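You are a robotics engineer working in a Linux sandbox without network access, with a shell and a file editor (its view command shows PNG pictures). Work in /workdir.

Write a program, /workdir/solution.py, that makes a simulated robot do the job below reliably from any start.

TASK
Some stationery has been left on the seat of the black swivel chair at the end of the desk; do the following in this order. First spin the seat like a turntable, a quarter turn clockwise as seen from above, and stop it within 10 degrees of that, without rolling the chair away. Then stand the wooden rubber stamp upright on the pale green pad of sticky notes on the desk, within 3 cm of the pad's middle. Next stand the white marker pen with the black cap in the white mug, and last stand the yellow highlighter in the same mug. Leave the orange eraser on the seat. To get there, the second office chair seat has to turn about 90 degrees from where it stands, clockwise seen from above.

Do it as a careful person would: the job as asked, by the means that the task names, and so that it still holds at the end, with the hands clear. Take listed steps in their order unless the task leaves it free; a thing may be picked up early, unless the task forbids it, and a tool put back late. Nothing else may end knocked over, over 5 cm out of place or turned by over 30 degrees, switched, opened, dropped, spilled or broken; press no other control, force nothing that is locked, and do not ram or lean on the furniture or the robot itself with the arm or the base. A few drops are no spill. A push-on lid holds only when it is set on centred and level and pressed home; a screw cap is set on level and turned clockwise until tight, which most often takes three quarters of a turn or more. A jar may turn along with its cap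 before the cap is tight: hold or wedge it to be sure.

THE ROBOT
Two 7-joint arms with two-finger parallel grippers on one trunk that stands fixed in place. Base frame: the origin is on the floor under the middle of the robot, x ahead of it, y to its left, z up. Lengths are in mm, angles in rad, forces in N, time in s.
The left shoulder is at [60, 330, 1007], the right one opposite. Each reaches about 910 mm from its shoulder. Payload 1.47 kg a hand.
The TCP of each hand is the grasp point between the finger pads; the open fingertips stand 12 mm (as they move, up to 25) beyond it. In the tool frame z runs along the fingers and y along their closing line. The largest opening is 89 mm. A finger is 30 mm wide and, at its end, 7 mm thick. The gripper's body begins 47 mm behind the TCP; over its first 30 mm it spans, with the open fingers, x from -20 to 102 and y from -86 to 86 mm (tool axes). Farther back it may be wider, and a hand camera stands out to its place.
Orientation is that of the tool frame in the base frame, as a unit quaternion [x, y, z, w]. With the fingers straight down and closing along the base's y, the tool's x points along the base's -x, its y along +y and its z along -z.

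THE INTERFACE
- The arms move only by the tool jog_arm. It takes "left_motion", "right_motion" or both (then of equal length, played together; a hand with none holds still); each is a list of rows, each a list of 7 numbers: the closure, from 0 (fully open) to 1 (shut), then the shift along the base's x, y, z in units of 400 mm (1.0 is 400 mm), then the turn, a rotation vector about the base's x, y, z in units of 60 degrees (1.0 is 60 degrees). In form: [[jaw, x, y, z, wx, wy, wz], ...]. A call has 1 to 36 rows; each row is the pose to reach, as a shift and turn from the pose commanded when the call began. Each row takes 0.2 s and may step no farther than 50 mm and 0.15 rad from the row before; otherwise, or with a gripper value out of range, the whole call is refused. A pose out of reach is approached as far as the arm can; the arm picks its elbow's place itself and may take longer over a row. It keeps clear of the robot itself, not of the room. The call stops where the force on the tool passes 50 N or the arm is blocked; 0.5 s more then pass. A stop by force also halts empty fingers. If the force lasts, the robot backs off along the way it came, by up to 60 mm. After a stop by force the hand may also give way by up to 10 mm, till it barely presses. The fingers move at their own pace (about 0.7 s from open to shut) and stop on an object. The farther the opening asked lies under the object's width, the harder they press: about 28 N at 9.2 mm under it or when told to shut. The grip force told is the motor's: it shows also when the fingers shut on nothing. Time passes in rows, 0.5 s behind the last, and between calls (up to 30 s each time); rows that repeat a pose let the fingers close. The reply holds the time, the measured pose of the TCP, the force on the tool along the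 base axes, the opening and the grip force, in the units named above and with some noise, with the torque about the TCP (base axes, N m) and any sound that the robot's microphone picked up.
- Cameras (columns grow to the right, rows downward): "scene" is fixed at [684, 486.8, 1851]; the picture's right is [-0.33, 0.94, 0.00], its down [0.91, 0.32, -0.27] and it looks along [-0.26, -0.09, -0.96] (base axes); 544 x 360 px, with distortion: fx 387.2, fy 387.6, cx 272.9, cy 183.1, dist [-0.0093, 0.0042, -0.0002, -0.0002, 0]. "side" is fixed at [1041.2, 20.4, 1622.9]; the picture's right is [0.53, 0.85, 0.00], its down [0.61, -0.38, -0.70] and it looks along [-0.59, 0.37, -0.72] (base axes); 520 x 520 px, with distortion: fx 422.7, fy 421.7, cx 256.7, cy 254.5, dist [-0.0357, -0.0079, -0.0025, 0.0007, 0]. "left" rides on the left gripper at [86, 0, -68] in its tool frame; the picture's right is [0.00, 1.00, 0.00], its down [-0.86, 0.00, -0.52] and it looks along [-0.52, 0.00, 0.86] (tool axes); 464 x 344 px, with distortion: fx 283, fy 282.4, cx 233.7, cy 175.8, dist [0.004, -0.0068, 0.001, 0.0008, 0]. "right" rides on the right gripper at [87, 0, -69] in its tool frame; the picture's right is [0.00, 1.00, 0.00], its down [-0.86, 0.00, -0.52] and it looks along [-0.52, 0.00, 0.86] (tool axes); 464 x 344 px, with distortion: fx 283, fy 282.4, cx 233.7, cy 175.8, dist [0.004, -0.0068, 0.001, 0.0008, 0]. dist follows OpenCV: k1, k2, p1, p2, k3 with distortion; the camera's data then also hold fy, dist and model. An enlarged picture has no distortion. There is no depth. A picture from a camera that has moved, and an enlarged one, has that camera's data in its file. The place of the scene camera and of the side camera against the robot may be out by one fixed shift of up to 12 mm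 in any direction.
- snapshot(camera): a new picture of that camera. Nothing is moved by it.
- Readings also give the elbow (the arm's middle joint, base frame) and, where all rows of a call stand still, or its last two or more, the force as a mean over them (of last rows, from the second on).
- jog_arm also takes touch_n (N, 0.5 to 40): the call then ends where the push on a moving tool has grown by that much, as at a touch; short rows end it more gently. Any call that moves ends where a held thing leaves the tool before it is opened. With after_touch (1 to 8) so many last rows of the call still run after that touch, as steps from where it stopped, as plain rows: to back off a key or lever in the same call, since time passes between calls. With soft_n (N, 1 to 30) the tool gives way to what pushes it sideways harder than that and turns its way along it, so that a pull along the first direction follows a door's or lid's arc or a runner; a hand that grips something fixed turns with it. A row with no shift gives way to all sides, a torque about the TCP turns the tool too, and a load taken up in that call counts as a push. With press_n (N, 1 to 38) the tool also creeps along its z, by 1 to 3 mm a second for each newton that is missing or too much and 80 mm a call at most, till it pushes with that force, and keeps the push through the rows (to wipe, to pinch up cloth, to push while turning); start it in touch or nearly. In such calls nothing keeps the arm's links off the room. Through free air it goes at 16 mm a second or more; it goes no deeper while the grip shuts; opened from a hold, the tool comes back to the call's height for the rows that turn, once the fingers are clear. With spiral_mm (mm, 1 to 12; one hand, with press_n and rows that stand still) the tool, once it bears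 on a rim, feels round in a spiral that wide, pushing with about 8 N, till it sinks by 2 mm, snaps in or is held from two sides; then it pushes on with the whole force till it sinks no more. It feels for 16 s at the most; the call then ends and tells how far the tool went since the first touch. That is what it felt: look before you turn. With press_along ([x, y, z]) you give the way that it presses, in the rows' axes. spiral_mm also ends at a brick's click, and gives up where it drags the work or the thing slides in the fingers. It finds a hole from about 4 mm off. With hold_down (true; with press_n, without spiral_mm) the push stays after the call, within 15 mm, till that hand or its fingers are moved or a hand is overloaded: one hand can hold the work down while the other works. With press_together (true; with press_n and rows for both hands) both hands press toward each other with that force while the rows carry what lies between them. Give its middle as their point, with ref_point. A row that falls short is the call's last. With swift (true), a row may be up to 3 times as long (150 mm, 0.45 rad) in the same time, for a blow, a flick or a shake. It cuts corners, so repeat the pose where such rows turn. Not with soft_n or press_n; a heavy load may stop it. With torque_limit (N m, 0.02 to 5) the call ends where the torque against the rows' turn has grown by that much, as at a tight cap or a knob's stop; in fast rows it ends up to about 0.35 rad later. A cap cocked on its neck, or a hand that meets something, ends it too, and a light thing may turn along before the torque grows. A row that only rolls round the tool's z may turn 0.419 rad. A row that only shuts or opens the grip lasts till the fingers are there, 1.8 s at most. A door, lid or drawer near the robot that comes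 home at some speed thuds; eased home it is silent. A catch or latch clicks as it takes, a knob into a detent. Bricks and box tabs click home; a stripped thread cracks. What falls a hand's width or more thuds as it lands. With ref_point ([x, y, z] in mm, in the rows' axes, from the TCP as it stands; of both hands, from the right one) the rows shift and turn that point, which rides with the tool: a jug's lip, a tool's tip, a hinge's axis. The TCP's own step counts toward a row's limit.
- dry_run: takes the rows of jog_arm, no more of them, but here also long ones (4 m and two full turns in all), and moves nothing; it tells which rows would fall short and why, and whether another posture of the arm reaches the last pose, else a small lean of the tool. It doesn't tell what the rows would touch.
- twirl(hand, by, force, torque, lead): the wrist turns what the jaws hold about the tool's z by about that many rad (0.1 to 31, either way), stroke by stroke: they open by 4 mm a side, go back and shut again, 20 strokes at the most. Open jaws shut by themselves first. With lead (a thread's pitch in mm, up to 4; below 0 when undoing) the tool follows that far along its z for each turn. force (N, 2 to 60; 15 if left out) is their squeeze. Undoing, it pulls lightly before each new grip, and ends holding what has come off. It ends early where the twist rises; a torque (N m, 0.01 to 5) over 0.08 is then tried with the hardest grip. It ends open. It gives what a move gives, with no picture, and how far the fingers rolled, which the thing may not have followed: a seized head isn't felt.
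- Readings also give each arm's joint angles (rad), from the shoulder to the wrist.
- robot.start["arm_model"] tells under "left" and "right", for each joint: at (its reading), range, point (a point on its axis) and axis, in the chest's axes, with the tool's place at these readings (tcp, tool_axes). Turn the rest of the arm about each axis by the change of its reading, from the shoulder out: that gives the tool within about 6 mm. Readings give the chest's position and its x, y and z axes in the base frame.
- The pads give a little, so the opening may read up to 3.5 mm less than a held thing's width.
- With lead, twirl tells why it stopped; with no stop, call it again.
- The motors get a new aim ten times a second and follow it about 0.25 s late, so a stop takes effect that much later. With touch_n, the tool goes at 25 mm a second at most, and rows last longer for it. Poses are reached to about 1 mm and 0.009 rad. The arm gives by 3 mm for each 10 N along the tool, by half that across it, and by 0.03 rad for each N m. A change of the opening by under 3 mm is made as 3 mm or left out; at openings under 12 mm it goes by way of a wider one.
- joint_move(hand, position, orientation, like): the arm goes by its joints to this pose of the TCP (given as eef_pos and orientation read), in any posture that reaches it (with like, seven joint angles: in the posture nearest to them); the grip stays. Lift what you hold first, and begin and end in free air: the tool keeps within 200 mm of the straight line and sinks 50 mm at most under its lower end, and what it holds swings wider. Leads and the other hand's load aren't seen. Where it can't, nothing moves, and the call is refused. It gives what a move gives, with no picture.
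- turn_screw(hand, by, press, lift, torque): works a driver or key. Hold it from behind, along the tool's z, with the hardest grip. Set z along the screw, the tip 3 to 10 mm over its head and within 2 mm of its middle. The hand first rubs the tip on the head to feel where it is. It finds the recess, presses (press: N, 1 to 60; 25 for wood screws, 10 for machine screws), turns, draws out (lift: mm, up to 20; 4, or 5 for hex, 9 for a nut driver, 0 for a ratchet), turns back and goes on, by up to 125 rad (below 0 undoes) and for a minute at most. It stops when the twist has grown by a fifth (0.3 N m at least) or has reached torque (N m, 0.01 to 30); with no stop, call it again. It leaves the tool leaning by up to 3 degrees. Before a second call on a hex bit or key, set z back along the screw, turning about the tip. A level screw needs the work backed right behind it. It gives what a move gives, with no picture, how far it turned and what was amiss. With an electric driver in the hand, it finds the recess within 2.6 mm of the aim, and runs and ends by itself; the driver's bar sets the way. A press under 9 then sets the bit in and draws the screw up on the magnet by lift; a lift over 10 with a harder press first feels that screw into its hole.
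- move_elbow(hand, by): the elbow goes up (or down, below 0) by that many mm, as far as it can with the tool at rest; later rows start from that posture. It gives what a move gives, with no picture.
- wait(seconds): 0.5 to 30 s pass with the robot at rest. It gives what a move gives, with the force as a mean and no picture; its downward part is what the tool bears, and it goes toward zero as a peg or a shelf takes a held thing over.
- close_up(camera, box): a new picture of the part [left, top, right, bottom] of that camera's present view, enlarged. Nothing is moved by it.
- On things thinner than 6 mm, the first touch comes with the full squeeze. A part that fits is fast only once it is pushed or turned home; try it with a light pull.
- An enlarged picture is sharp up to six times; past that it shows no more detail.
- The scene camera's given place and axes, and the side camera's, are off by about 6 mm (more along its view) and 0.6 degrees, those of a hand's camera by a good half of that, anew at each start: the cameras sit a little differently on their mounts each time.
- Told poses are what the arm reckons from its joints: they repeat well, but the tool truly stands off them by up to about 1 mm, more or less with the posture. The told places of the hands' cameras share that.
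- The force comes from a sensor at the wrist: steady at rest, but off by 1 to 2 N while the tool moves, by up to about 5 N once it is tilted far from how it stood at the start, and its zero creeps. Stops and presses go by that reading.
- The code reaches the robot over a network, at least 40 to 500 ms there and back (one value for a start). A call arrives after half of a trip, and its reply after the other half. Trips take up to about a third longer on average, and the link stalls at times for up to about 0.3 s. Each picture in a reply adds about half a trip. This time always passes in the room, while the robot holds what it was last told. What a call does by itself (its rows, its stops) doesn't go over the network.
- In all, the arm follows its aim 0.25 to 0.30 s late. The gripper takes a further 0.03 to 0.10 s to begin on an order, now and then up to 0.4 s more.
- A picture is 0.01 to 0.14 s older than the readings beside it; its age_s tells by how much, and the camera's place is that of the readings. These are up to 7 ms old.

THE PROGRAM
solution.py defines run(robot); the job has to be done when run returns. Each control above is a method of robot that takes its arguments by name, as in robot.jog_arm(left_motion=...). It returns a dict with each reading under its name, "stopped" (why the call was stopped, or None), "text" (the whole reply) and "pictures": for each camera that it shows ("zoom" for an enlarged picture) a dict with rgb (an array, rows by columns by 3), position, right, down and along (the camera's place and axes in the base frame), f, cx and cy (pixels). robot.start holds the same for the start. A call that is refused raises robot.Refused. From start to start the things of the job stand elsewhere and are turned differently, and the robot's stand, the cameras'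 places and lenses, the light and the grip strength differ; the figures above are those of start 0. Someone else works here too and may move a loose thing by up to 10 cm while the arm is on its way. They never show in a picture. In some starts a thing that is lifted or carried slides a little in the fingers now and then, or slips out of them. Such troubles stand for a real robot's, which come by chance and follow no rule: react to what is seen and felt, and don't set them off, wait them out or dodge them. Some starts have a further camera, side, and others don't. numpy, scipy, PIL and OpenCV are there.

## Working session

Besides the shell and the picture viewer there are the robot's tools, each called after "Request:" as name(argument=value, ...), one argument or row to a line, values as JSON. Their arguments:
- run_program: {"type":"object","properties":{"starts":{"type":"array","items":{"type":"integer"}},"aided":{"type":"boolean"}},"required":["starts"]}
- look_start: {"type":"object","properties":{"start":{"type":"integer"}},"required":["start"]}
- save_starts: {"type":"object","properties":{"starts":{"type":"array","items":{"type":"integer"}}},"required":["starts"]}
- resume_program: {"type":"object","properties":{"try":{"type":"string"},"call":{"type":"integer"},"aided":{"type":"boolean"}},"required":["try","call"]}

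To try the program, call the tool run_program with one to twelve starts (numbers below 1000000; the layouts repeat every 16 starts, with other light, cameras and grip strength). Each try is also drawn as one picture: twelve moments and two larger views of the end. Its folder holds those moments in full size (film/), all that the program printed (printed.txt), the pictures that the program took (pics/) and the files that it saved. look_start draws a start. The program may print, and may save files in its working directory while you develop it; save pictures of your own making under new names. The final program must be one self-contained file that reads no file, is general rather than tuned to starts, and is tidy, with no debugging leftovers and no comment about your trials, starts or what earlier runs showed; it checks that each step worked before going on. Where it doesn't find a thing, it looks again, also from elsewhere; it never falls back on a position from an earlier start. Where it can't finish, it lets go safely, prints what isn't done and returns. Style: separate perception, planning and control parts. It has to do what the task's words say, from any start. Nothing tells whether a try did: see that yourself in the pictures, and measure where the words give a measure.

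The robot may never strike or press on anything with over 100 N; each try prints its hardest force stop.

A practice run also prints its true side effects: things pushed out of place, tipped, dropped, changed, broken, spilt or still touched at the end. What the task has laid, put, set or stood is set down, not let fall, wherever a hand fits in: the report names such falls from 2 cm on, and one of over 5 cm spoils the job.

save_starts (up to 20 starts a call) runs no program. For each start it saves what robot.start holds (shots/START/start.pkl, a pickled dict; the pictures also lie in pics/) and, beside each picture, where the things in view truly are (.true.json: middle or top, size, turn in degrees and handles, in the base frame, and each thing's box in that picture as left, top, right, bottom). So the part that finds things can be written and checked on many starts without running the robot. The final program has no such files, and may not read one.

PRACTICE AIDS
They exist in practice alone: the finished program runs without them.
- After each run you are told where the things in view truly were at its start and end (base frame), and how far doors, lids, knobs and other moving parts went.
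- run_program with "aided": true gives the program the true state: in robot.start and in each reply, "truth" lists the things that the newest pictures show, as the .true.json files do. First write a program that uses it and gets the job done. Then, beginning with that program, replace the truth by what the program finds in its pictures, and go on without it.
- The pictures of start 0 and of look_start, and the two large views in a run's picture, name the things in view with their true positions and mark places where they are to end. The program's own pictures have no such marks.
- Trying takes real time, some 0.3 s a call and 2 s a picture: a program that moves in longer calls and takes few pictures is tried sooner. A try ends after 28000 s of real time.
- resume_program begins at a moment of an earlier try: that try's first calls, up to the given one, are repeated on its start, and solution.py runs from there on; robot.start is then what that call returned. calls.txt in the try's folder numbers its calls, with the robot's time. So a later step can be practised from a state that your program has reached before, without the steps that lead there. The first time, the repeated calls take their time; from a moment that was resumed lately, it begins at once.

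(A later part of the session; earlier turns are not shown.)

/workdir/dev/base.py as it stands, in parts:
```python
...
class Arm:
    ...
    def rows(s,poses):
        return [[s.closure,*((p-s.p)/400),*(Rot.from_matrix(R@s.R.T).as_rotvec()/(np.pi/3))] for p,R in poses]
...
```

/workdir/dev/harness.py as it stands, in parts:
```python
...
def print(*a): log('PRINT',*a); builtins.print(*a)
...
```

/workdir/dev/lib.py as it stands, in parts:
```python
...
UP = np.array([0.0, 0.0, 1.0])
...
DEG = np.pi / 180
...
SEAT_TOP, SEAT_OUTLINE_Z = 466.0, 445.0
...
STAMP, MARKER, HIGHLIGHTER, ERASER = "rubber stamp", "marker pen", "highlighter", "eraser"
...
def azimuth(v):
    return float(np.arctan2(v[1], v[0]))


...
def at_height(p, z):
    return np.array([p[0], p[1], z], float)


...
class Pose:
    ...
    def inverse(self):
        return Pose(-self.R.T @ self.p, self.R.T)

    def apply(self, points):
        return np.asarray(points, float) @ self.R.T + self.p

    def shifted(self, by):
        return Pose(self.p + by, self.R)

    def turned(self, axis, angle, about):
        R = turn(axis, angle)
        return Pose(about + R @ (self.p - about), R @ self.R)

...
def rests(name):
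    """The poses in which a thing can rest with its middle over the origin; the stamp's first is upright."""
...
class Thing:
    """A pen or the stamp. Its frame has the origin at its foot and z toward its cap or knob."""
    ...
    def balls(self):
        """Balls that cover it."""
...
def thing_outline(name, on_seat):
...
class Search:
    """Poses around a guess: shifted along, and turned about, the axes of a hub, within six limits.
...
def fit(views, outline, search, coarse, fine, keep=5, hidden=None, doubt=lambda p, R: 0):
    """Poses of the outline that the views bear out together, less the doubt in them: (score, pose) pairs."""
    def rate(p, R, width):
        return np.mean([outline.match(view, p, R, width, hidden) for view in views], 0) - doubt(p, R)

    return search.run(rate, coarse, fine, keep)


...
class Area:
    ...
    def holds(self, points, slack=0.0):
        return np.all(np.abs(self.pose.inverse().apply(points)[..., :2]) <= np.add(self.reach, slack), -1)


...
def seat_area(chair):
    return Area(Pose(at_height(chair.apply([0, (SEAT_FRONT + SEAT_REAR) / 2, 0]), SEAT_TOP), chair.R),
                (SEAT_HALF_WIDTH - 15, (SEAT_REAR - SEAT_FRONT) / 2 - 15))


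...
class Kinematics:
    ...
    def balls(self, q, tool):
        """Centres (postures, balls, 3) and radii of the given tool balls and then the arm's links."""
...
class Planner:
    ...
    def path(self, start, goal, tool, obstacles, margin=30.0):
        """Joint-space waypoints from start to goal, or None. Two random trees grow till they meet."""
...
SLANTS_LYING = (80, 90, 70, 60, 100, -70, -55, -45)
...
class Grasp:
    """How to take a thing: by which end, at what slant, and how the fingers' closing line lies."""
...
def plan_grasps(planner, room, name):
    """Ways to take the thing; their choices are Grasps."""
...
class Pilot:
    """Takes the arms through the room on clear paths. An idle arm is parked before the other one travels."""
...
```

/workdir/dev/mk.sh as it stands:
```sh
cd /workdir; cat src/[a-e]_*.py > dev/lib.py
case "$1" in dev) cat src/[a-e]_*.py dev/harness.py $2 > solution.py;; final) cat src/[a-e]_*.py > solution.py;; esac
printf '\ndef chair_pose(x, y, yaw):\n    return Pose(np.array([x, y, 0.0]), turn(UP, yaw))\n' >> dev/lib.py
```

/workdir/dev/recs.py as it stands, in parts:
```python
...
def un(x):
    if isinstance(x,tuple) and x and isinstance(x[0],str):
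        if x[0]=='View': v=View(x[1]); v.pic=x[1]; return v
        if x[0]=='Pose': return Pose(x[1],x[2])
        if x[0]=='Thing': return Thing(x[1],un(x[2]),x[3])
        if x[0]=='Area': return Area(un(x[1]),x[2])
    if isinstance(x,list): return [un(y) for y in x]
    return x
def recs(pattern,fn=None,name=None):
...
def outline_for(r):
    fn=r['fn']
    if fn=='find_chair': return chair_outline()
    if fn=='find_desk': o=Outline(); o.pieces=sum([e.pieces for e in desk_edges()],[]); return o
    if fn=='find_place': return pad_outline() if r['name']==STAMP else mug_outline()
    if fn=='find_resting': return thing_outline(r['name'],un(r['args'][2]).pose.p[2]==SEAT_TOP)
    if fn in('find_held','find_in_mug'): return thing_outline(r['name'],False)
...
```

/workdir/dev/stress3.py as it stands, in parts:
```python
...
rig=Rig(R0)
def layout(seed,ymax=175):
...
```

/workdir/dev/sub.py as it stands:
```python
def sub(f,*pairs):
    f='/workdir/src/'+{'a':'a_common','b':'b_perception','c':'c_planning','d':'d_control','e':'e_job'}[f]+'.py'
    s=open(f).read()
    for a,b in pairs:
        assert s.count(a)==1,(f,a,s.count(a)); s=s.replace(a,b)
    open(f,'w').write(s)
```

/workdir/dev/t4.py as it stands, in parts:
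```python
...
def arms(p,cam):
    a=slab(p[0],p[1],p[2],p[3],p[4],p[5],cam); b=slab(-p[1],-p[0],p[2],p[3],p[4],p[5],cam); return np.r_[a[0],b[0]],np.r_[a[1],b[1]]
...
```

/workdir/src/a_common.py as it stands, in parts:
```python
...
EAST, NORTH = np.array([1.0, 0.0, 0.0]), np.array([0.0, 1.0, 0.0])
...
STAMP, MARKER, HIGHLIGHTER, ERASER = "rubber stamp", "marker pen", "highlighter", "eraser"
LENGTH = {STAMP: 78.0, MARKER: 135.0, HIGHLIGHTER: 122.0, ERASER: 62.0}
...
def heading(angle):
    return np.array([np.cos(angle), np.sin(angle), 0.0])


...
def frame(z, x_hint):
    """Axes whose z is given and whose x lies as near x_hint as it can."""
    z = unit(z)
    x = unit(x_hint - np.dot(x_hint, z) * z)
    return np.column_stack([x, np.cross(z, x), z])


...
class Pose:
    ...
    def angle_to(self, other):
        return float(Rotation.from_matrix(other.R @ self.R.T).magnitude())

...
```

```bash
cd /workdir && cat > dev/t28.py <<'EOF'
import sys; sys.path.insert(0,'dev')
from stress3 import *
import lib
# pens in the rear strip only; which grasps get at them?
def fam(yaws,opening,slants=SLANTS_LYING,rolls=(0,12,-12)):
    return [Grasp(f,s,y*DEG,r*DEG,opening) for f,s,y,r in itertools.product((False,True),slants,yaws,rolls)]
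base=lib.grasp_families
extra={'y52':lambda t:[fam((52,-52),86.0)],
       'y30':lambda t:[fam((30,-30),56.0)],
       's45':lambda t:[fam((40,-40),70.0,(50,40,-35,110,120))],
       'r18':lambda t:[fam((0,18,-18),36.0,rolls=(18,-18))]}
res={k:0 for k in extra}; n=none=0
for seed in range(int(sys.argv[1]),int(sys.argv[2])):
    rng=np.random.default_rng(seed); room=layout(seed); ch=room.chair; room.things={}
    name=[MARKER,HIGHLIGHTER][seed%2]
    while True:
        c=at_height(ch.apply([rng.uniform(-205,205),rng.uniform(140,190),0]),SEAT_TOP)
        t=Thing(name,rests(name)[0].shifted(c).turned(UP,rng.uniform(0,6.28),c))
        if seat_area(ch).holds(t.balls()[:,:3],15).all(): break
    room.things[name]=t; pilot=Pilot(rig,room); n+=1
    lib.grasp_families=base
    if any(plan_grasps(p,room,name) for p in pilot.planners.values()): continue
    none+=1; out=[]
    for k,f in extra.items():
        lib.grasp_families=f
        w=plan_grasps(pilot.planners[rig.arms[0]],room,name)
        if w: res[k]+=1; g=w[0].choice; out.append('%s %.0f (%d,%d,%d)'%(k,w[0].cost,g.slant,round(g.closing/DEG),round(g.roll/DEG)))
    print(seed,ch.p[1],ch.inverse().apply(t.middle)[:2].round(),'%d'%((azimuth(t.axis)/DEG+90)%180),out,flush=True)
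print(n,none,res)
EOF
export OMP_NUM_THREADS=1 OPENBLAS_NUM_THREADS=1; (timeout 560 python3 dev/t28.py 0 80 > /tmp/s1 2>&1 & timeout 560 python3 dev/t28.py 80 160 > /tmp/s2 2>&1; wait); cat /tmp/s1 /tmp/s2
```

```text
3 250.0 [-170.  152.] 18 ['s45 23 (-35,-40,12)']
36 450.0 [ 15. 184.] 178 ['y52 21 (-45,-52,12)', 's45 17 (-35,40,-12)']
53 450.0 [178. 145.] 149 ['r18 15 (100,-18,18)']
55 250.0 [136. 184.] 168 []
58 400.0 [-78. 184.] 177 ['y52 21 (-45,-52,12)', 's45 18 (40,-40,-12)']
78 400.0 [ 71. 183.] 179 ['y52 20 (-45,-52,12)', 's45 17 (-35,40,-12)']
80 6 {'y52': 3, 'y30': 0, 's45': 4, 'r18': 1}
84 450.0 [ 95. 185.] 179 ['y52 24 (-45,52,-12)', 's45 17 (-35,40,-12)']
93 450.0 [178. 152.] 159 []
99 250.0 [ 45. 187.] 178 ['y52 25 (-45,-52,12)']
104 450.0 [139. 175.] 167 ['y52 14 (60,-52,12)']
109 450.0 [ 18. 182.] 179 ['y52 20 (-45,-52,12)', 's45 16 (-35,40,-12)']
111 250.0 [122. 188.] 178 []
112 450.0 [-157.  182.] 17 []
132 450.0 [-147.  180.] 178 ['y52 18 (-45,-52,12)', 's45 18 (40,-40,-12)']
80 8 {'y52': 5, 'y30': 0, 's45': 3, 'r18': 0}
```

```bash
cd /workdir && python3 - <<'EOF'
import sys; sys.path.insert(0,'dev')
from sub import sub
sub('c',('''    """Lists of grasps with one opening each. The later list is for pens in tight corners."""''','''    """Lists of grasps with one opening each. The later lists are for pens in tight corners."""'''),
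('''    ends, families = ([False], [((0, 18, -18), opening)]) if thing.name == STAMP else (
        [False, True], [((0, 18, -18), opening), ((40, -40), 70.0)])
''','''    ends, families = [False], [((0, 18, -18), opening)]
    if thing.name != STAMP:
        ends, families = [False, True], families + [((38, -38), 70.0), ((52, -52), 86.0)]
'''),
('gate * along + 65 * UP + 70 * inward','gate * along + 55 * UP + 90 * inward'))
EOF
sh dev/mk.sh dev; export OMP_NUM_THREADS=1 OPENBLAS_NUM_THREADS=1; (timeout 560 python3 dev/t28.py 0 80 > /tmp/s1 2>&1 & timeout 560 python3 dev/t28.py 80 160 > /tmp/s2 2>&1; wait); cat /tmp/s1 /tmp/s2
cat > dev/x_wide.py <<'EOF'
# test hook: pens on the seat are taken only with the skewed fallback grasps
_gf=grasp_families
def grasp_families(thing):
    f=_gf(thing)
    if thing.name==STAMP or thing.support!=SEAT_TOP: return f
    return [f[2]] if thing.name==MARKER else [f[1]]
EOF
sh dev/mk.sh dev dev/x_wide.py
```

```text
3 250.0 [-170.  152.] 18 ['s45 23 (-35,-40,12)']
55 250.0 [136. 184.] 168 []
80 2 {'y52': 0, 'y30': 0, 's45': 1, 'r18': 0}
93 450.0 [178. 152.] 159 ['s45 15 (-35,40,0)']
111 250.0 [122. 188.] 178 []
80 2 {'y52': 0, 'y30': 0, 's45': 1, 'r18': 0}
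```

Request:
run_program(
  starts=[321,325,328,320],
  aided=true,
)

```text
start 321: the program ran to its end; ended at 305 s after 154 calls; force stops 0; side effects: none; picture: runs/026_start321/film.png
truly, at the start (base frame, mm): second office chair seat middle [500.0, 550.0, 591.0], turned to 90.0 degrees (shut 0.0, open 90.0); rubber stamp middle [386.0, 480.0, 505.0], turned -90.0 degrees; sticky notes middle [347.0, -170.0, 755.0], turned 64.0 degrees; marker pen middle [445.0, 613.0, 475.0], turned 25.0 degrees; mug middle [576.0, -173.0, 797.0], turned -143.0 degrees; highlighter middle [677.0, 369.0, 474.0], turned -46.0 degrees
truly, at the end (base frame, mm): second office chair seat middle [600.0, 455.0, 591.0], turned to 3.0 degrees (shut 0.0, open 90.0); rubber stamp middle [342.0, -173.0, 799.0], turned 109.0 degrees; sticky notes middle [347.0, -170.0, 755.0], turned 64.0 degrees; marker pen middle [664.0, 508.0, 474.0], turned -40.0 degrees; mug middle [576.0, -173.0, 797.0], turned -143.0 degrees; highlighter middle [428.0, 269.0, 474.0], turned -133.0 degrees
truly, parts that move: second office chair seat turns from 0 (shut) to 90 (open) degrees: 90 at the start, -0.5 to 90 on the way, 3 at the end
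Setback: the left arm was stopped: stopped in row 3 (left hand): the held thing left the tool; the commanded pose is now the measured one.
Setback: the marker pen is no longer where it was.
Setback: the marker pen is no longer where it was.
Setback: the marker pen is no longer where it was.
Setback: the marker pen is no longer where it was.
Setback: the marker pen is no longer where it was.
Setback: the marker pen is no longer where it was.
Setback: the marker pen is no longer where it was.
Stopped, as moving the marker pen failed 8 times. Not done: marker pen, highlighter.

start 325: the program ran to its end; ended at 583 s after 278 calls; force stops 0; side effects: none; picture: runs/026_start325/film.png
truly, at the start (base frame, mm): second office chair seat middle [500.0, 550.0, 591.0], turned to 90.0 degrees (shut 0.0, open 90.0); rubber stamp middle [668.0, 436.0, 505.0], turned -90.0 degrees; sticky notes middle [389.0, -74.0, 755.0], turned -6.0 degrees; marker pen middle [384.0, 581.0, 475.0], turned -26.0 degrees; mug middle [569.0, -74.0, 797.0], turned -67.0 degrees; highlighter middle [622.0, 375.0, 474.0], turned -88.0 degrees
truly, at the end (base frame, mm): second office chair seat middle [600.0, 449.0, 591.0], turned to -0.4 degrees (shut 0.0, open 90.0); rubber stamp middle [387.0, -75.0, 799.0], turned -100.0 degrees; sticky notes middle [389.0, -74.0, 755.0], turned -6.0 degrees; marker pen middle [579.0, -49.0, 823.0], turned -146.0 degrees; mug middle [569.0, -74.0, 797.0], turned -67.0 degrees; highlighter middle [565.0, -65.0, 813.0], turned -13.0 degrees
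truly, parts that move: second office chair seat turns from 0 (shut) to 90 (open) degrees: 90 at the start, -0.4 to 90 on the way, -0.4 at the end
Setback: the marker pen has been moved.
Setback: the marker pen has been moved.
Setback: the left arm has no room for it.
Setback: the marker pen has been moved.
Setback: the marker pen has been moved.
Setback: the highlighter slipped out of the fingers.
Done: the seat is turned, the stamp stands on the pad and both pens stand in the mug.

start 328: the program ran to its end; ended at 323 s after 172 calls; force stops 0; side effects: none; picture: runs/026_start328/film.png
truly, at the start (base frame, mm): second office chair seat middle [500.0, 550.0, 591.0], turned to 90.0 degrees (shut 0.0, open 90.0); rubber stamp middle [461.0, 361.0, 505.0], turned -90.0 degrees; sticky notes middle [424.0, -174.0, 755.0], turned -67.0 degrees; marker pen middle [369.0, 607.0, 475.0], turned 153.0 degrees; mug middle [575.0, -40.0, 797.0], turned -44.0 degrees; highlighter middle [368.0, 445.0, 474.0], turned -124.0 degrees
truly, at the end (base frame, mm): second office chair seat middle [600.0, 449.0, 591.0], turned to -0.4 degrees (shut 0.0, open 90.0); rubber stamp middle [424.0, -174.0, 799.0], turned -124.0 degrees; sticky notes middle [424.0, -174.0, 755.0], turned -67.0 degrees; marker pen middle [667.0, 582.0, 474.0], turned -8.0 degrees; mug middle [575.0, -40.0, 797.0], turned -44.0 degrees; highlighter middle [496.0, 582.0, 474.0], turned 146.0 degrees
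truly, parts that move: second office chair seat turns from 0 (shut) to 90 (open) degrees: 90 at the start, -3.5 to 90 on the way, -0.4 at the end
Setback: the left arm was stopped: stopped in row 3 (left hand): the held thing left the tool; the commanded pose is now the measured one.
Setback: the left arm was stopped: stopped in row 3 (left hand): the held thing left the tool; the commanded pose is now the measured one.
Setback: the left arm was stopped: stopped in row 3 (left hand): the held thing left the tool; the commanded pose is now the measured one.
Setback: the left arm was stopped: stopped in row 1 (left hand): the held thing left the tool; the commanded pose is now the measured one.
Setback: the marker pen is no longer where it was.
Setback: the marker pen is no longer where it was.
Setback: the marker pen is no longer where it was.
Setback: the marker pen is no longer where it was.
Stopped, as moving the marker pen failed 8 times. Not done: marker pen, highlighter.

start 320: the program ran to its end; ended at 445 s after 198 calls; force stops 0; side effects: none; picture: runs/026_start320/film.png
truly, at the start (base frame, mm): second office chair seat middle [500.0, 550.0, 591.0], turned to 90.0 degrees (shut 0.0, open 90.0); rubber stamp middle [663.0, 439.0, 505.0], turned -90.0 degrees; sticky notes middle [463.0, 28.0, 755.0], turned 25.0 degrees; marker pen middle [356.0, 414.0, 475.0], turned -136.0 degrees; mug middle [626.0, 23.0, 797.0], turned -27.0 degrees; highlighter middle [375.0, 262.0, 474.0], turned -118.0 degrees
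truly, at the end (base frame, mm): second office chair seat middle [600.0, 450.0, 591.0], turned to -0.1 degrees (shut 0.0, open 90.0); rubber stamp middle [469.0, 30.0, 799.0], turned -87.0 degrees; sticky notes middle [463.0, 28.0, 755.0], turned 25.0 degrees; marker pen middle [624.0, 13.0, 824.0], turned 134.0 degrees; mug middle [626.0, 23.0, 797.0], turned -27.0 degrees; highlighter middle [603.0, 21.0, 814.0], turned -85.0 degrees
truly, parts that move: second office chair seat turns from 0 (shut) to 90 (open) degrees: 90 at the start, -0.1 to 90.2 on the way, -0.1 at the end
Setback: the highlighter has been moved.
Done: the seat is turned, the stamp stands on the pad and both pens stand in the mug.
```

```bash
cd /workdir && for d in runs/026*; do echo == $d; sed -n '/deliver marker/,$p' $d/log.txt | grep -E "way |PRINT|lay_down|grip|held|STOP|feel" | cut -c1-190; done
```

```text
== runs/026_start320
 71  157s   way left Grasp(by_foot=True, slant=80, closing=-0.9075712110370514, roll=0.0, opening=86.0) cost 12.7
 74  166s   feel False [ 0.4 -1.1 -0.4] [-0.1  0.   0.1]
 75  167s   grip 16.8 [ 1.  -0.2  1.3]
 93  194s    held  0.60 est [ 1.7 -0.8  1.4] guess [1.9 1.4 9.2] tilt est 82 guess 80 true 85
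 96  198s    held  0.60 est [ 2.5 -0.3  2.6] guess [ 1.4 -0.4  0.3] tilt est 77 guess 80 true 83
 98  209s   feel True [ 0.1 -0.2 32.3] [ 0.3  1.2 -0.1]
115  245s   way left Grasp(by_foot=False, slant=90, closing=-0.6632251157578453, roll=0.0, opening=70.0) cost 15.6
118  254s   feel False [-0.2  0.3  0. ] [-0.1  0.   0.1]
119  256s   grip 16.8 [-0.1 -0.3  0.3]
120  259s lay_down left
132  287s   feel True [-0.  -0.5 15.7] [-0.1  0.1  0.6]
144  315s   way left Grasp(by_foot=True, slant=90, closing=0.0, roll=0.0, opening=42.0) cost 3.2
147  329s PRINT Setback: the highlighter has been moved.
157  352s   way left Grasp(by_foot=False, slant=90, closing=0.0, roll=0.0, opening=42.0) cost 3.0
160  364s   feel False [ 0.3 -0.   0. ] [ 0.2 -0.2  0.4]
161  366s   grip 16.8 [0.  0.1 0.2]
172  388s    held  0.60 est [ 4.6 -3.4 -0.2] guess [ 0.4 -0.6  0.6] tilt est 79 guess 80 true 79
175  391s    held  0.55 est [ 8.8 -3.  -2.9] guess [ 4.9 -3.5 -0.3] tilt est 80 guess 80 true 80
178  404s   feel True [ 0.2 -2.1 26.4] [0.9 1.1 0. ]
196  440s PRINT Done: the seat is turned, the stamp stands on the pad and both pens stand in the mug.
== runs/026_start321
 75  160s   way left Grasp(by_foot=True, slant=70, closing=0.9075712110370514, roll=0.0, opening=86.0) cost 15.5
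 78  168s   feel False [0.5 0.5 0.1] [ 0.4  0.1 -0.3]
 80  171s STOP jog_arm stopped in row 3 (left hand): the held thing left the tool; the commanded pose is now the measured one
 80  171s PRINT Setback: the left arm was stopped: stopped in row 3 (left hand): the held thing left the tool; the commanded pose is now the measured one.
 91  189s PRINT Setback: the marker pen is no longer where it was.
101  207s PRINT Setback: the marker pen is no longer where it was.
111  226s PRINT Setback: the marker pen is no longer where it was.
121  244s PRINT Setback: the marker pen is no longer where it was.
131  262s PRINT Setback: the marker pen is no longer where it was.
141  280s PRINT Setback: the marker pen is no longer where it was.
151  298s PRINT Setback: the marker pen is no longer where it was.
151  298s PRINT Stopped, as moving the marker pen failed 8 times. Not done: marker pen, highlighter.
== runs/026_start325
 78  159s   way left Grasp(by_foot=False, slant=80, closing=-0.9075712110370514, roll=0.0, opening=86.0) cost 13.1
 81  166s PRINT Setback: the marker pen has been moved.
 89  180s   way left Grasp(by_foot=False, slant=80, closing=-0.9075712110370514, roll=0.0, opening=86.0) cost 17.1
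 92  187s PRINT Setback: the marker pen has been moved.
101  203s   way left Grasp(by_foot=False, slant=70, closing=-0.9075712110370514, roll=0.0, opening=86.0) cost 20.8
104  211s   feel False [ 0.5 -0.6 -0. ] [ 0.1 -0.1  0.2]
105  213s   grip 20.1 [ 0.3 -0.1  0. ]
117  234s    held  0.65 est [ 5.   8.7 -7. ] guess [ 3.4  5.5 -2.7] tilt est 81 guess 80 true 80
118  237s PRINT Setback: the left arm has no room for it.
118  237s lay_down left
128  259s   feel True [-0.3  0.3 15.2] [ 0.3  0.1 -0.3]
142  287s   way left Grasp(by_foot=False, slant=80, closing=0.0, roll=0.0, opening=42.0) cost 2.0
145  297s PRINT Setback: the marker pen has been moved.
155  319s   way left Grasp(by_foot=False, slant=80, closing=0.0, roll=0.0, opening=42.0) cost 2.0
158  329s PRINT Setback: the marker pen has been moved.
167  349s   way right Grasp(by_foot=True, slant=60, closing=0.0, roll=0.0, opening=42.0) cost 3.9
170  358s   feel False [-0.2  0.1 -0.1] [-0.5 -0.3 -0.1]
171  360s   grip 16.8 [-0.4 -0.2  0. ]
180  375s    held  0.57 est [0.7 2.7 4.6] guess [-1.6 -2.1  4.1] tilt est 83 guess 80 true 84
183  378s    held  0.59 est [2.  0.6 4.1] guess [1.9 1.6 4.3] tilt est 80 guess 80 true 81
185  388s   feel True [-0.1 -0.8 33.6] [-0.6 -0.4  0.7]
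201  419s   way left Grasp(by_foot=False, slant=90, closing=-0.6632251157578453, roll=0.0, opening=70.0) cost 15.6
204  428s   feel False [ 0.3  0.8 -0.2] [ 0.4 -0.3 -0.2]
205  429s   grip 16.8 [ 0.4 -0.2 -0.4]
206  432s lay_down left
221  464s PRINT Setback: the highlighter slipped out of the fingers.
222  465s STOP joint_move stopped (left hand): the held thing left the tool; the commanded pose is now the measured one
233  488s   way left Grasp(by_foot=False, slant=80, closing=0.0, roll=0.0, opening=42.0) cost 1.5
236  501s   feel False [-0.1 -0.4  0.5] [ 0.4 -0.5 -0.3]
237  503s   grip 16.8 [ 0.5 -0.7 -0.3]
248  519s    held  0.69 est [ 1.6  3.1 -6.2] guess [ 1.8 -1.3  1.4] tilt est 80 guess 80 true 93
251  522s    held  0.64 est [ 0.6  7.3 -9.7] guess [ 0.8  3.4 -6.6] tilt est 80 guess 80 true 93
254  535s   feel True [ 1.1 -0.8 19.8] [0.7 0.5 0.1]
276  578s PRINT Done: the seat is turned, the stamp stands on the pad and both pens stand in the mug.
== runs/026_start328
 75  149s   way left Grasp(by_foot=True, slant=70, closing=-0.9075712110370514, roll=0.0, opening=86.0) cost 14.2
 78  156s   feel False [ 0.   1.  -0.3] [-0.3  0.3 -0.1]
 80  159s STOP jog_arm stopped in row 3 (left hand): the held thing left the tool; the commanded pose is now the measured one
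 80  159s PRINT Setback: the left arm was stopped: stopped in row 3 (left hand): the held thing left the tool; the commanded pose is now the measured one.
 91  177s   way left Grasp(by_foot=True, slant=70, closing=-0.9075712110370514, roll=0.0, opening=86.0) cost 16.1
 94  185s   feel False [0.3 0.2 0.1] [-0.2  0.3  0.3]
 96  188s STOP jog_arm stopped in row 3 (left hand): the held thing left the tool; the commanded pose is now the measured one
 96  188s PRINT Setback: the left arm was stopped: stopped in row 3 (left hand): the held thing left the tool; the commanded pose is now the measured one.
106  204s   way left Grasp(by_foot=True, slant=70, closing=-0.9075712110370514, roll=0.0, opening=86.0) cost 16.6
109  211s   feel False [0.9 0.6 0.6] [0.  0.1 0.3]
111  214s STOP jog_arm stopped in row 3 (left hand): the held thing left the tool; the commanded pose is now the measured one
111  214s PRINT Setback: the left arm was stopped: stopped in row 3 (left hand): the held thing left the tool; the commanded pose is now the measured one.
122  231s   way left Grasp(by_foot=True, slant=70, closing=-0.9075712110370514, roll=0.0, opening=86.0) cost 17.0
125  239s   feel False [-0.2  0.2  0.3] [-0.3  0.2  0.3]
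126  241s STOP jog_arm stopped in row 1 (left hand): the held thing left the tool; the commanded pose is now the measured one
127  244s PRINT Setback: the left arm was stopped: stopped in row 1 (left hand): the held thing left the tool; the commanded pose is now the measured one.
138  264s PRINT Setback: the marker pen is no longer where it was.
148  281s PRINT Setback: the marker pen is no longer where it was.
158  298s PRINT Setback: the marker pen is no longer where it was.
168  314s PRINT Setback: the marker pen is no longer where it was.
168  314s PRINT Stopped, as moving the marker pen failed 8 times. Not done: marker pen, highlighter.
```

```bash
cd /workdir && sed -n '/deliver marker/,$p' runs/026_start321/log.txt | head -42 | cut -c1-170; sed -n 74,84p runs/026_start321/calls.txt | cut -c1-220; python3 dev/recs.py '026_start321' resting/marker 75,77,84,89,91,101 1 3
```

```text
 67  141s deliver marker pen
 69  146s   at left [404. 375. 944.] cost 0.8
 70  146s    chair  0.60 [ 1.6 -4.7] -0.2deg
 70  146s    resting marker pen 0.81 [ 0.6 -2.8  0. ] tilt 0 true 0
 70  146s    resting highlighter 0.74 [ 0.7 -1.4  0.5] tilt 0 true 0
 70  146s    resting eraser 0.64 [ 2.6 -3.   3. ] tilt 0 true 0
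 74  160s   at left [544. 523. 581.] cost 15.0
 75  160s    resting marker pen 0.59 [ 2.3 -0.9  0. ] tilt 0 true 0
 75  160s    resting highlighter 0.13 None truth [418.0, 273.0, 474.0]
 75  160s    resting eraser 0.75 [ 1.2 -1.2  3. ] tilt 0 true 0
 75  160s   way left Grasp(by_foot=True, slant=70, closing=0.9075712110370514, roll=0.0, opening=86.0) cost 15.5
 75  160s take left marker pen
 77  164s    resting marker pen 0.69 [ 3.2 -2.9  0. ] tilt 0 true 0
 78  168s   feel False [0.5 0.5 0.1] [ 0.4  0.1 -0.3]
 80  171s STOP jog_arm stopped in row 3 (left hand): the held thing left the tool; the commanded pose is now the measured one
 80  171s PRINT Setback: the left arm was stopped: stopped in row 3 (left hand): the held thing left the tool; the commanded pose is now the measured one.
 85  179s   at left [379. 465. 944.] cost 0.8
 86  179s    chair  0.66 [ 1.3 -3.8] 0.5deg
 86  179s    resting marker pen 0.82 [-1.7 -1.   1. ] tilt 0 true 18
 86  179s    resting highlighter 0.78 [-1.5 -1.7  0.5] tilt 0 true 0
 86  179s    resting eraser 0.71 [-0.6  1.9  3. ] tilt 0 true 0
 90  189s   at left [531. 508. 581.] cost 15.1
 91  189s    resting marker pen 0.51 None truth [664.0, 508.0, 474.0]
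 91  189s    resting highlighter 0.13 None truth [428.0, 269.0, 474.0]
 91  189s    resting eraser 0.74 [ 3.1 -1.4  3. ] tilt 0 true 0
 91  189s PRINT Setback: the marker pen is no longer where it was.
 95  197s   at left [379. 464. 944.] cost 0.8
 96  197s    chair  0.65 [ 1.8 -3.3] 0.5deg
 96  197s    resting marker pen 0.82 [-2.2 -0.5  1. ] tilt 0 true 18
 96  197s    resting highlighter 0.78 [-0.6 -1.3  0.5] tilt 0 true 0
 96  197s    resting eraser 0.72 [ 0.3 -1.2  3. ] tilt 0 true 0
100  207s   at left [530. 507. 581.] cost 14.9
101  207s    resting marker pen 0.54 None truth [664.0, 508.0, 474.0]
101  207s    resting highlighter 0.12 None truth [428.0, 269.0, 474.0]
101  207s    resting eraser 0.73 [ 3.2 -1.4  3. ] tilt 0 true 0
101  207s PRINT Setback: the marker pen is no longer where it was.
105  216s   at left [379. 465. 944.] cost 0.8
106  216s    chair  0.65 [ 1.6 -0.6] 0.0deg
106  216s    resting marker pen 0.82 [-1.9 -1.1  1. ] tilt 0 true 18
106  216s    resting highlighter 0.79 [-1.2 -1.7  0.5] tilt 0 true 0
106  216s    resting eraser 0.70 [ 1.2 -2.1  3. ] tilt 0 true 0
110  226s   at left [531. 508. 581.] cost 15.1
74 159.9 s joint_move
75 160.3 s snapshot
76 164.1 s jog_arm
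77 164.4 s snapshot
78 167.8 s jog_arm
79 169.7 s jog_arm
80 171.2 s jog_arm
81 172.8 s jog_arm
82 174.8 s joint_move
83 176.3 s joint_move
84 177.9 s joint_move
```

View /tmp/a.png

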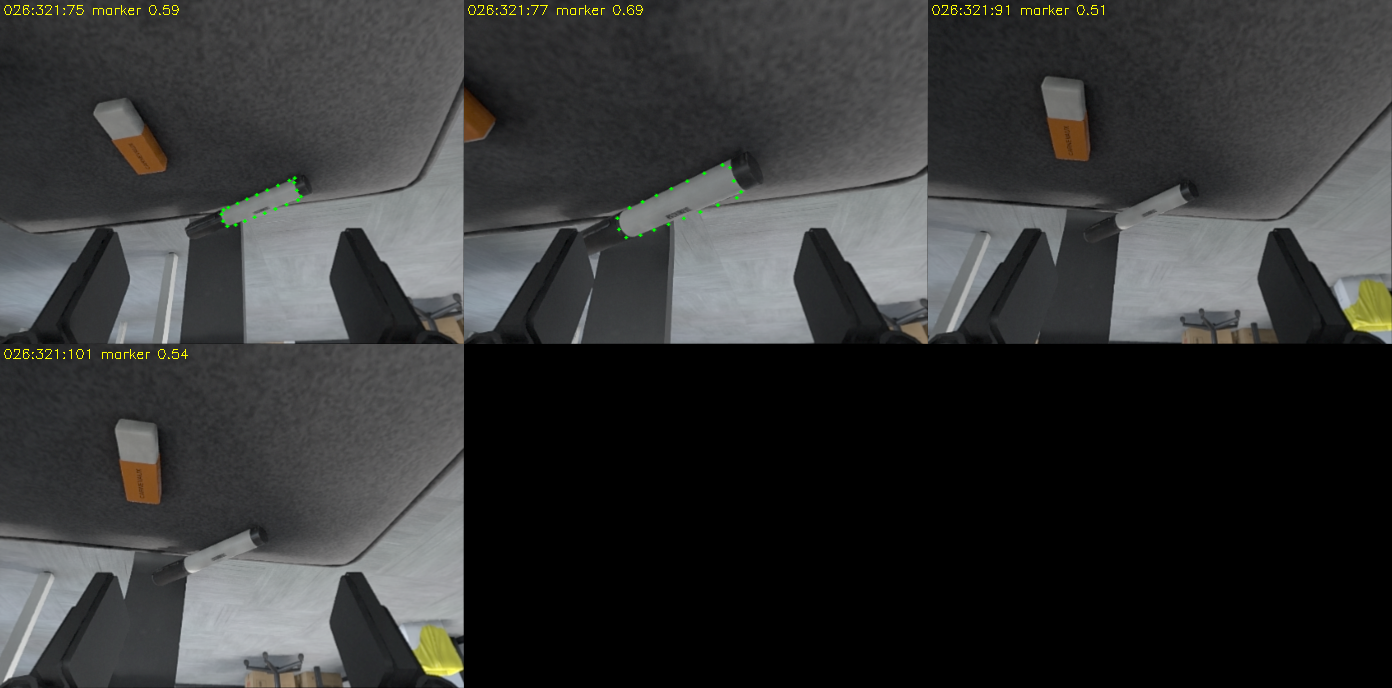

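```bash
cd /workdir && grep -B6 "has been moved" runs/026_start325/log.txt runs/026_start320/log.txt | grep -E "resting (marker|high)|PRINT" | cut -c1-150; python3 dev/recs.py '026_start325' resting/marker 78,80,142,144,155,157 1 3; cp /tmp/a.png /tmp/b.png;  python3 dev/recs.py '026_start320' resting/high 144,146,157,159 1 2
```

```text
runs/026_start325/log.txt- 78  159s    resting marker pen 0.81 [3.8 0.4 0. ] tilt 0 true 0
runs/026_start325/log.txt- 78  159s    resting highlighter 0.13 None truth [424.0, 328.0, 474.0]
runs/026_start325/log.txt- 80  163s    resting marker pen 0.71 [ -1.5 -10.1   0. ] tilt 0 true 0
runs/026_start325/log.txt: 81  166s PRINT Setback: the marker pen has been moved.
runs/026_start325/log.txt- 89  180s    resting marker pen 0.81 [4.1 0.6 0. ] tilt 0 true 0
runs/026_start325/log.txt- 89  180s    resting highlighter 0.13 None truth [424.0, 328.0, 474.0]
runs/026_start325/log.txt- 91  185s    resting marker pen 0.72 [-1.2 -9.3  0. ] tilt 0 true 0
runs/026_start325/log.txt: 92  187s PRINT Setback: the marker pen has been moved.
runs/026_start325/log.txt-142  287s    resting marker pen 0.81 [-1.1 -0.4  0. ] tilt 0 true 0
runs/026_start325/log.txt-144  294s    resting marker pen 0.51 [-39.   18.6   0. ] tilt 0 true 0
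runs/026_start325/log.txt:145  297s PRINT Setback: the marker pen has been moved.
runs/026_start325/log.txt-155  319s    resting marker pen 0.82 [-0.8  0.   0. ] tilt 0 true 0
runs/026_start325/log.txt-157  326s    resting marker pen 0.54 [-50.7  26.4   0. ] tilt 0 true 0
runs/026_start325/log.txt:158  329s PRINT Setback: the marker pen has been moved.
runs/026_start320/log.txt-144  315s    resting highlighter 0.75 [10.8 -4.2  0.5] tilt 0 true 36
runs/026_start320/log.txt-146  326s    resting highlighter 0.16 None truth [357.0, -200.0, 758.0]
runs/026_start320/log.txt:147  329s PRINT Setback: the highlighter has been moved.
```

View /tmp/b.png

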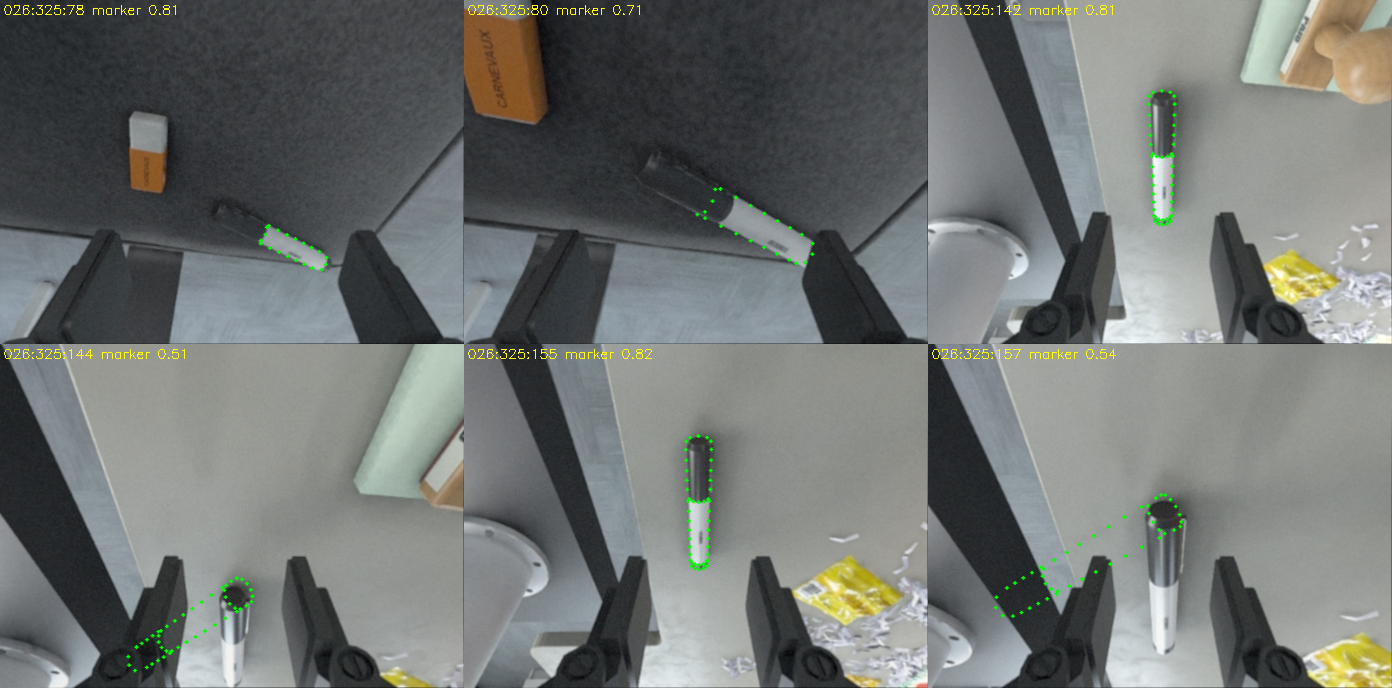

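View /tmp/a.png

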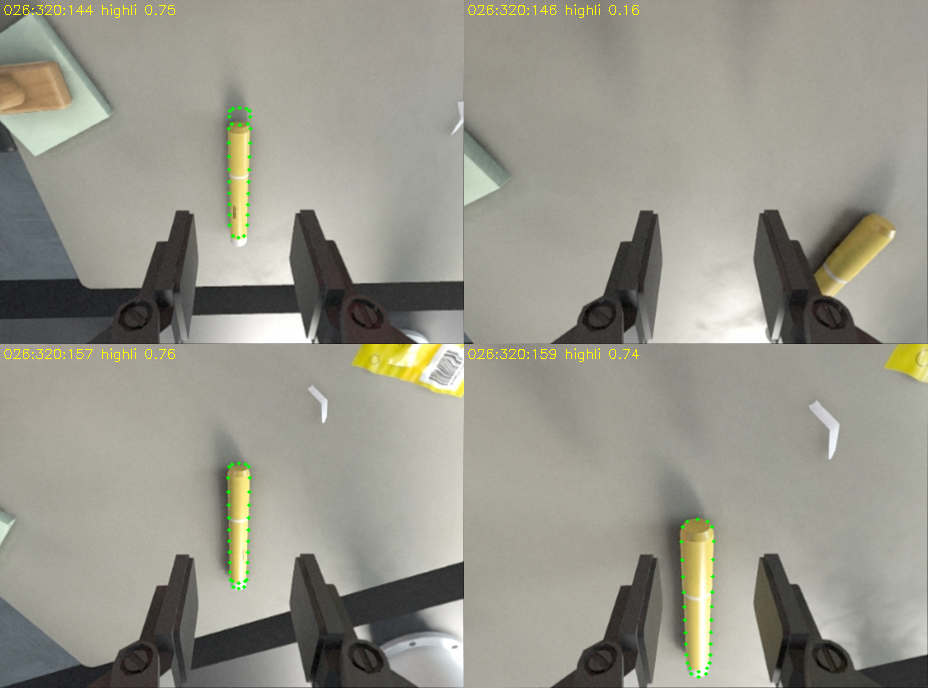

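```bash
cd /workdir && cat > dev/t29.py <<'EOF'
import sys; sys.path.insert(0,'dev')
from recs import *
def again(view, thing):
    hub = Pose(thing.middle, frame(UP, EAST if thing.upright else thing.axis))
    search = Search(thing.pose, hub, (24, 16, 0, 0, 0, 16 * DEG), LENGTH[thing.name] / 3)
    sc,pose = fit([view], thing_outline(thing.name, thing.support == SEAT_TOP), search, 6, 2, keep=3)[0]
    seen=replace(thing,pose=pose); off=hub.inverse().apply(seen.middle)
    return sc,off[0],off[1],thing.pose.angle_to(pose)/DEG
rng=np.random.default_rng(0); rows={}; fake={}
for pat in ('02[0-9]*','01[7-9]*'):
  last={}
  for r in recs(pat,'find_resting'):
    key=(r['id'].rsplit(':',1)[0],r['name'])
    if len(r['args'])>3 and key in last:
        t=last[key]; v=un(r['args'][0])[0]; res=again(v,t)
        tr=r['T'].get(r['name']); d=np.linalg.norm((t.middle-tr['centre'])[:2]) if tr else -1
        k=(r['name'][:6],t.support,t.upright); rows.setdefault(k,[]).append((*res,d))
        if res[0]<.35 or abs(res[2])>5 or abs(res[1])>12 or res[3]>6 or d>15: print(r['id'],k,'sc %.2f along %.0f across %.0f yaw %.0f'%res,'true off %.0f'%d)
        for _ in range(4):
            a=rng.uniform(0,6.28); t2=replace(t,pose=t.pose.turned(UP,rng.uniform(-.7,.7),t.middle).shifted(rng.uniform(25,100)*heading(a)))
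            fake.setdefault(k,[]).append(again(v,t2))
    elif r['result'] is not None: last[key]=un(r['result'])
for k,v in rows.items():
    v=np.array(v); f=np.array(fake[k]); ok=(np.abs(f[:,1])<20)&(np.abs(f[:,2])<8)&(f[:,3]<10)
    print(k,len(v),'min/median score %.2f %.2f'%(v[v[:,4]<15,0].min(),np.median(v[:,0])),'fake accepted at .2/.3/.4:',[(ok&(f[:,0]>s)).sum() for s in (.2,.3,.4)],'of',len(f))
EOF
timeout 570 python3 dev/t29.py
```

```text
021:123:103 ('marker', np.float64(466.0), np.False_) sc 0.20 along -2 across 16 yaw 15 true off 62
022:1:67 ('rubber', np.float64(466.0), np.False_) sc 0.06 along -11 across 16 yaw 3 true off 87
022:15:69 ('rubber', np.float64(466.0), np.False_) sc 0.08 along -24 across 16 yaw 12 true off 71
026:320:146 ('highli', np.float64(750.0), np.False_) sc 0.03 along 24 across 1 yaw 16 true off 81
026:325:144 ('marker', np.float64(750.0), np.False_) sc 0.48 along -24 across -2 yaw 3 true off 69
('rubber', np.float64(466.0), np.True_) 59 min/median score 0.50 0.59 fake accepted at .2/.3/.4: [np.int64(0), np.int64(0), np.int64(0)] of 236
('marker', np.float64(466.0), np.False_) 44 min/median score 0.58 0.79 fake accepted at .2/.3/.4: [np.int64(12), np.int64(5), np.int64(2)] of 176
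('highli', np.float64(466.0), np.False_) 37 min/median score 0.53 0.76 fake accepted at .2/.3/.4: [np.int64(1), np.int64(0), np.int64(0)] of 148
('highli', np.float64(750.0), np.False_) 5 min/median score 0.65 0.72 fake accepted at .2/.3/.4: [np.int64(0), np.int64(0), np.int64(0)] of 20
('rubber', np.float64(466.0), np.False_) 10 min/median score 0.45 0.60 fake accepted at .2/.3/.4: [np.int64(0), np.int64(0), np.int64(0)] of 40
('rubber', np.float64(750.0), np.True_) 1 min/median score 0.60 0.60 fake accepted at .2/.3/.4: [np.int64(0), np.int64(0), np.int64(0)] of 4
('marker', np.float64(750.0), np.False_) 3 min/median score 0.63 0.63 fake accepted at .2/.3/.4: [np.int64(0), np.int64(0), np.int64(0)] of 12
```

```bash
cd /workdir && cat > solution.py <<'EOF'
def run(robot):
    print(robot.start['left_eef_pos'])
    r=robot.jog_arm(left_motion=[[1,0,0,0,0,0,0]])
    print(r['text'][:900])
    for t in r.get('truth',[]):
        if 'marker' in t['name'] or 'seat' in t['name']: print(t)
EOF
```

```text
(no output)
```

Request:
resume_program(
  try="026_start321",
  call=78,
  aided=true,
)

```text
start 321: the program ran to its end; ended at 170 s after 1 calls; force stops 0; side effects: marker is still touched; picture: runs/027_start321/film.png
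truly, at the start (base frame, mm): second office chair seat middle [500.0, 550.0, 591.0], turned to 90.0 degrees (shut 0.0, open 90.0); rubber stamp middle [386.0, 480.0, 505.0], turned -90.0 degrees; sticky notes middle [347.0, -170.0, 755.0], turned 64.0 degrees; marker pen middle [445.0, 613.0, 475.0], turned 25.0 degrees; mug middle [576.0, -173.0, 797.0], turned -143.0 degrees; highlighter middle [677.0, 369.0, 474.0], turned -46.0 degrees
truly, at the end (base frame, mm): second office chair seat middle [600.0, 452.0, 591.0], turned to 1.1 degrees (shut 0.0, open 90.0); rubber stamp middle [342.0, -173.0, 799.0], turned 109.0 degrees; sticky notes middle [347.0, -170.0, 755.0], turned 64.0 degrees; marker pen middle [678.0, 517.0, 476.0], turned -40.0 degrees; mug middle [576.0, -173.0, 797.0], turned -143.0 degrees; highlighter middle [422.0, 271.0, 474.0], turned -135.0 degrees; eraser middle [560.0, 451.0, 472.0], turned -179.0 degrees
truly, parts that move: second office chair seat turns from 0 (shut) to 90 (open) degrees: 90 at the start, -0.5 to 90 on the way, 1.1 at the end
[645.1, 534.7, 495.7]
time: 169.7
left_eef_pos: [653.1, 538.5, 510.5]
left_orientation: [0.106, 0.977, -0.014, 0.183]
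left_force: [0.5, -0.1, 18.3]
left_mean force: [-0.16, -0.24, 9.66]
left_wrist_torque: [0.05, 0.07, -0.08]
left_opening: 0.0
left_grasp_force: 22.2
left_joint angles: [-0.546, 1.368, 0.234, 1.454, 0.23, 0.044, 2.166]
left_elbow: [319.9, 474.0, 1016.2]
right_eef_pos: [328.4, -561.1, 1247.3]
right_orientation: [0.866, -0.5, 0.0, 0.001]
right_force: [-0.2, -0.2, -0.1]
right_mean force: [-0.21, -0.22, -0.08]
right_wrist_torque: [0.03, -0.04, -0.01]
right_opening: 88.8
right_grasp_force: 0.1
right_joint angles: [-0.731, -0.234, 0.019, 1.456, 0.002, 1.922, 0.335]
right_elbow: [48.1, -318.0, 1304.1]
left joints allow a turn about the tool's z of: [6.283, -1.396]
chest position: [-0.4, -0.3, 1006.9]
chest axes: [[1.0, 0.0, 0.0004], [0.0, 1.0, 0.0003], [-0.0004, -0.0003, 1.0]]
{'name': 'second office chair seat', 'centre': [600.0, 452.0, 591.0], 'handles': [[760.0, 455.0, 1009.0]], 'moves': 'turns', 'axis': [0.0, 0.0, 1.0], 'pivot': [500.0, 450.0, 360.0], 'now': 1.1, 'shut_open': [0.0, 90.0]}
{'name': 'marker pen', 'centre': [678.0, 517.0, 476.0], 'size': [135.0, 20.0, 18.0], 'yaw': -40.0, 'tilt': 92, 'foot_top_z': [465.0, 487.0]}
```

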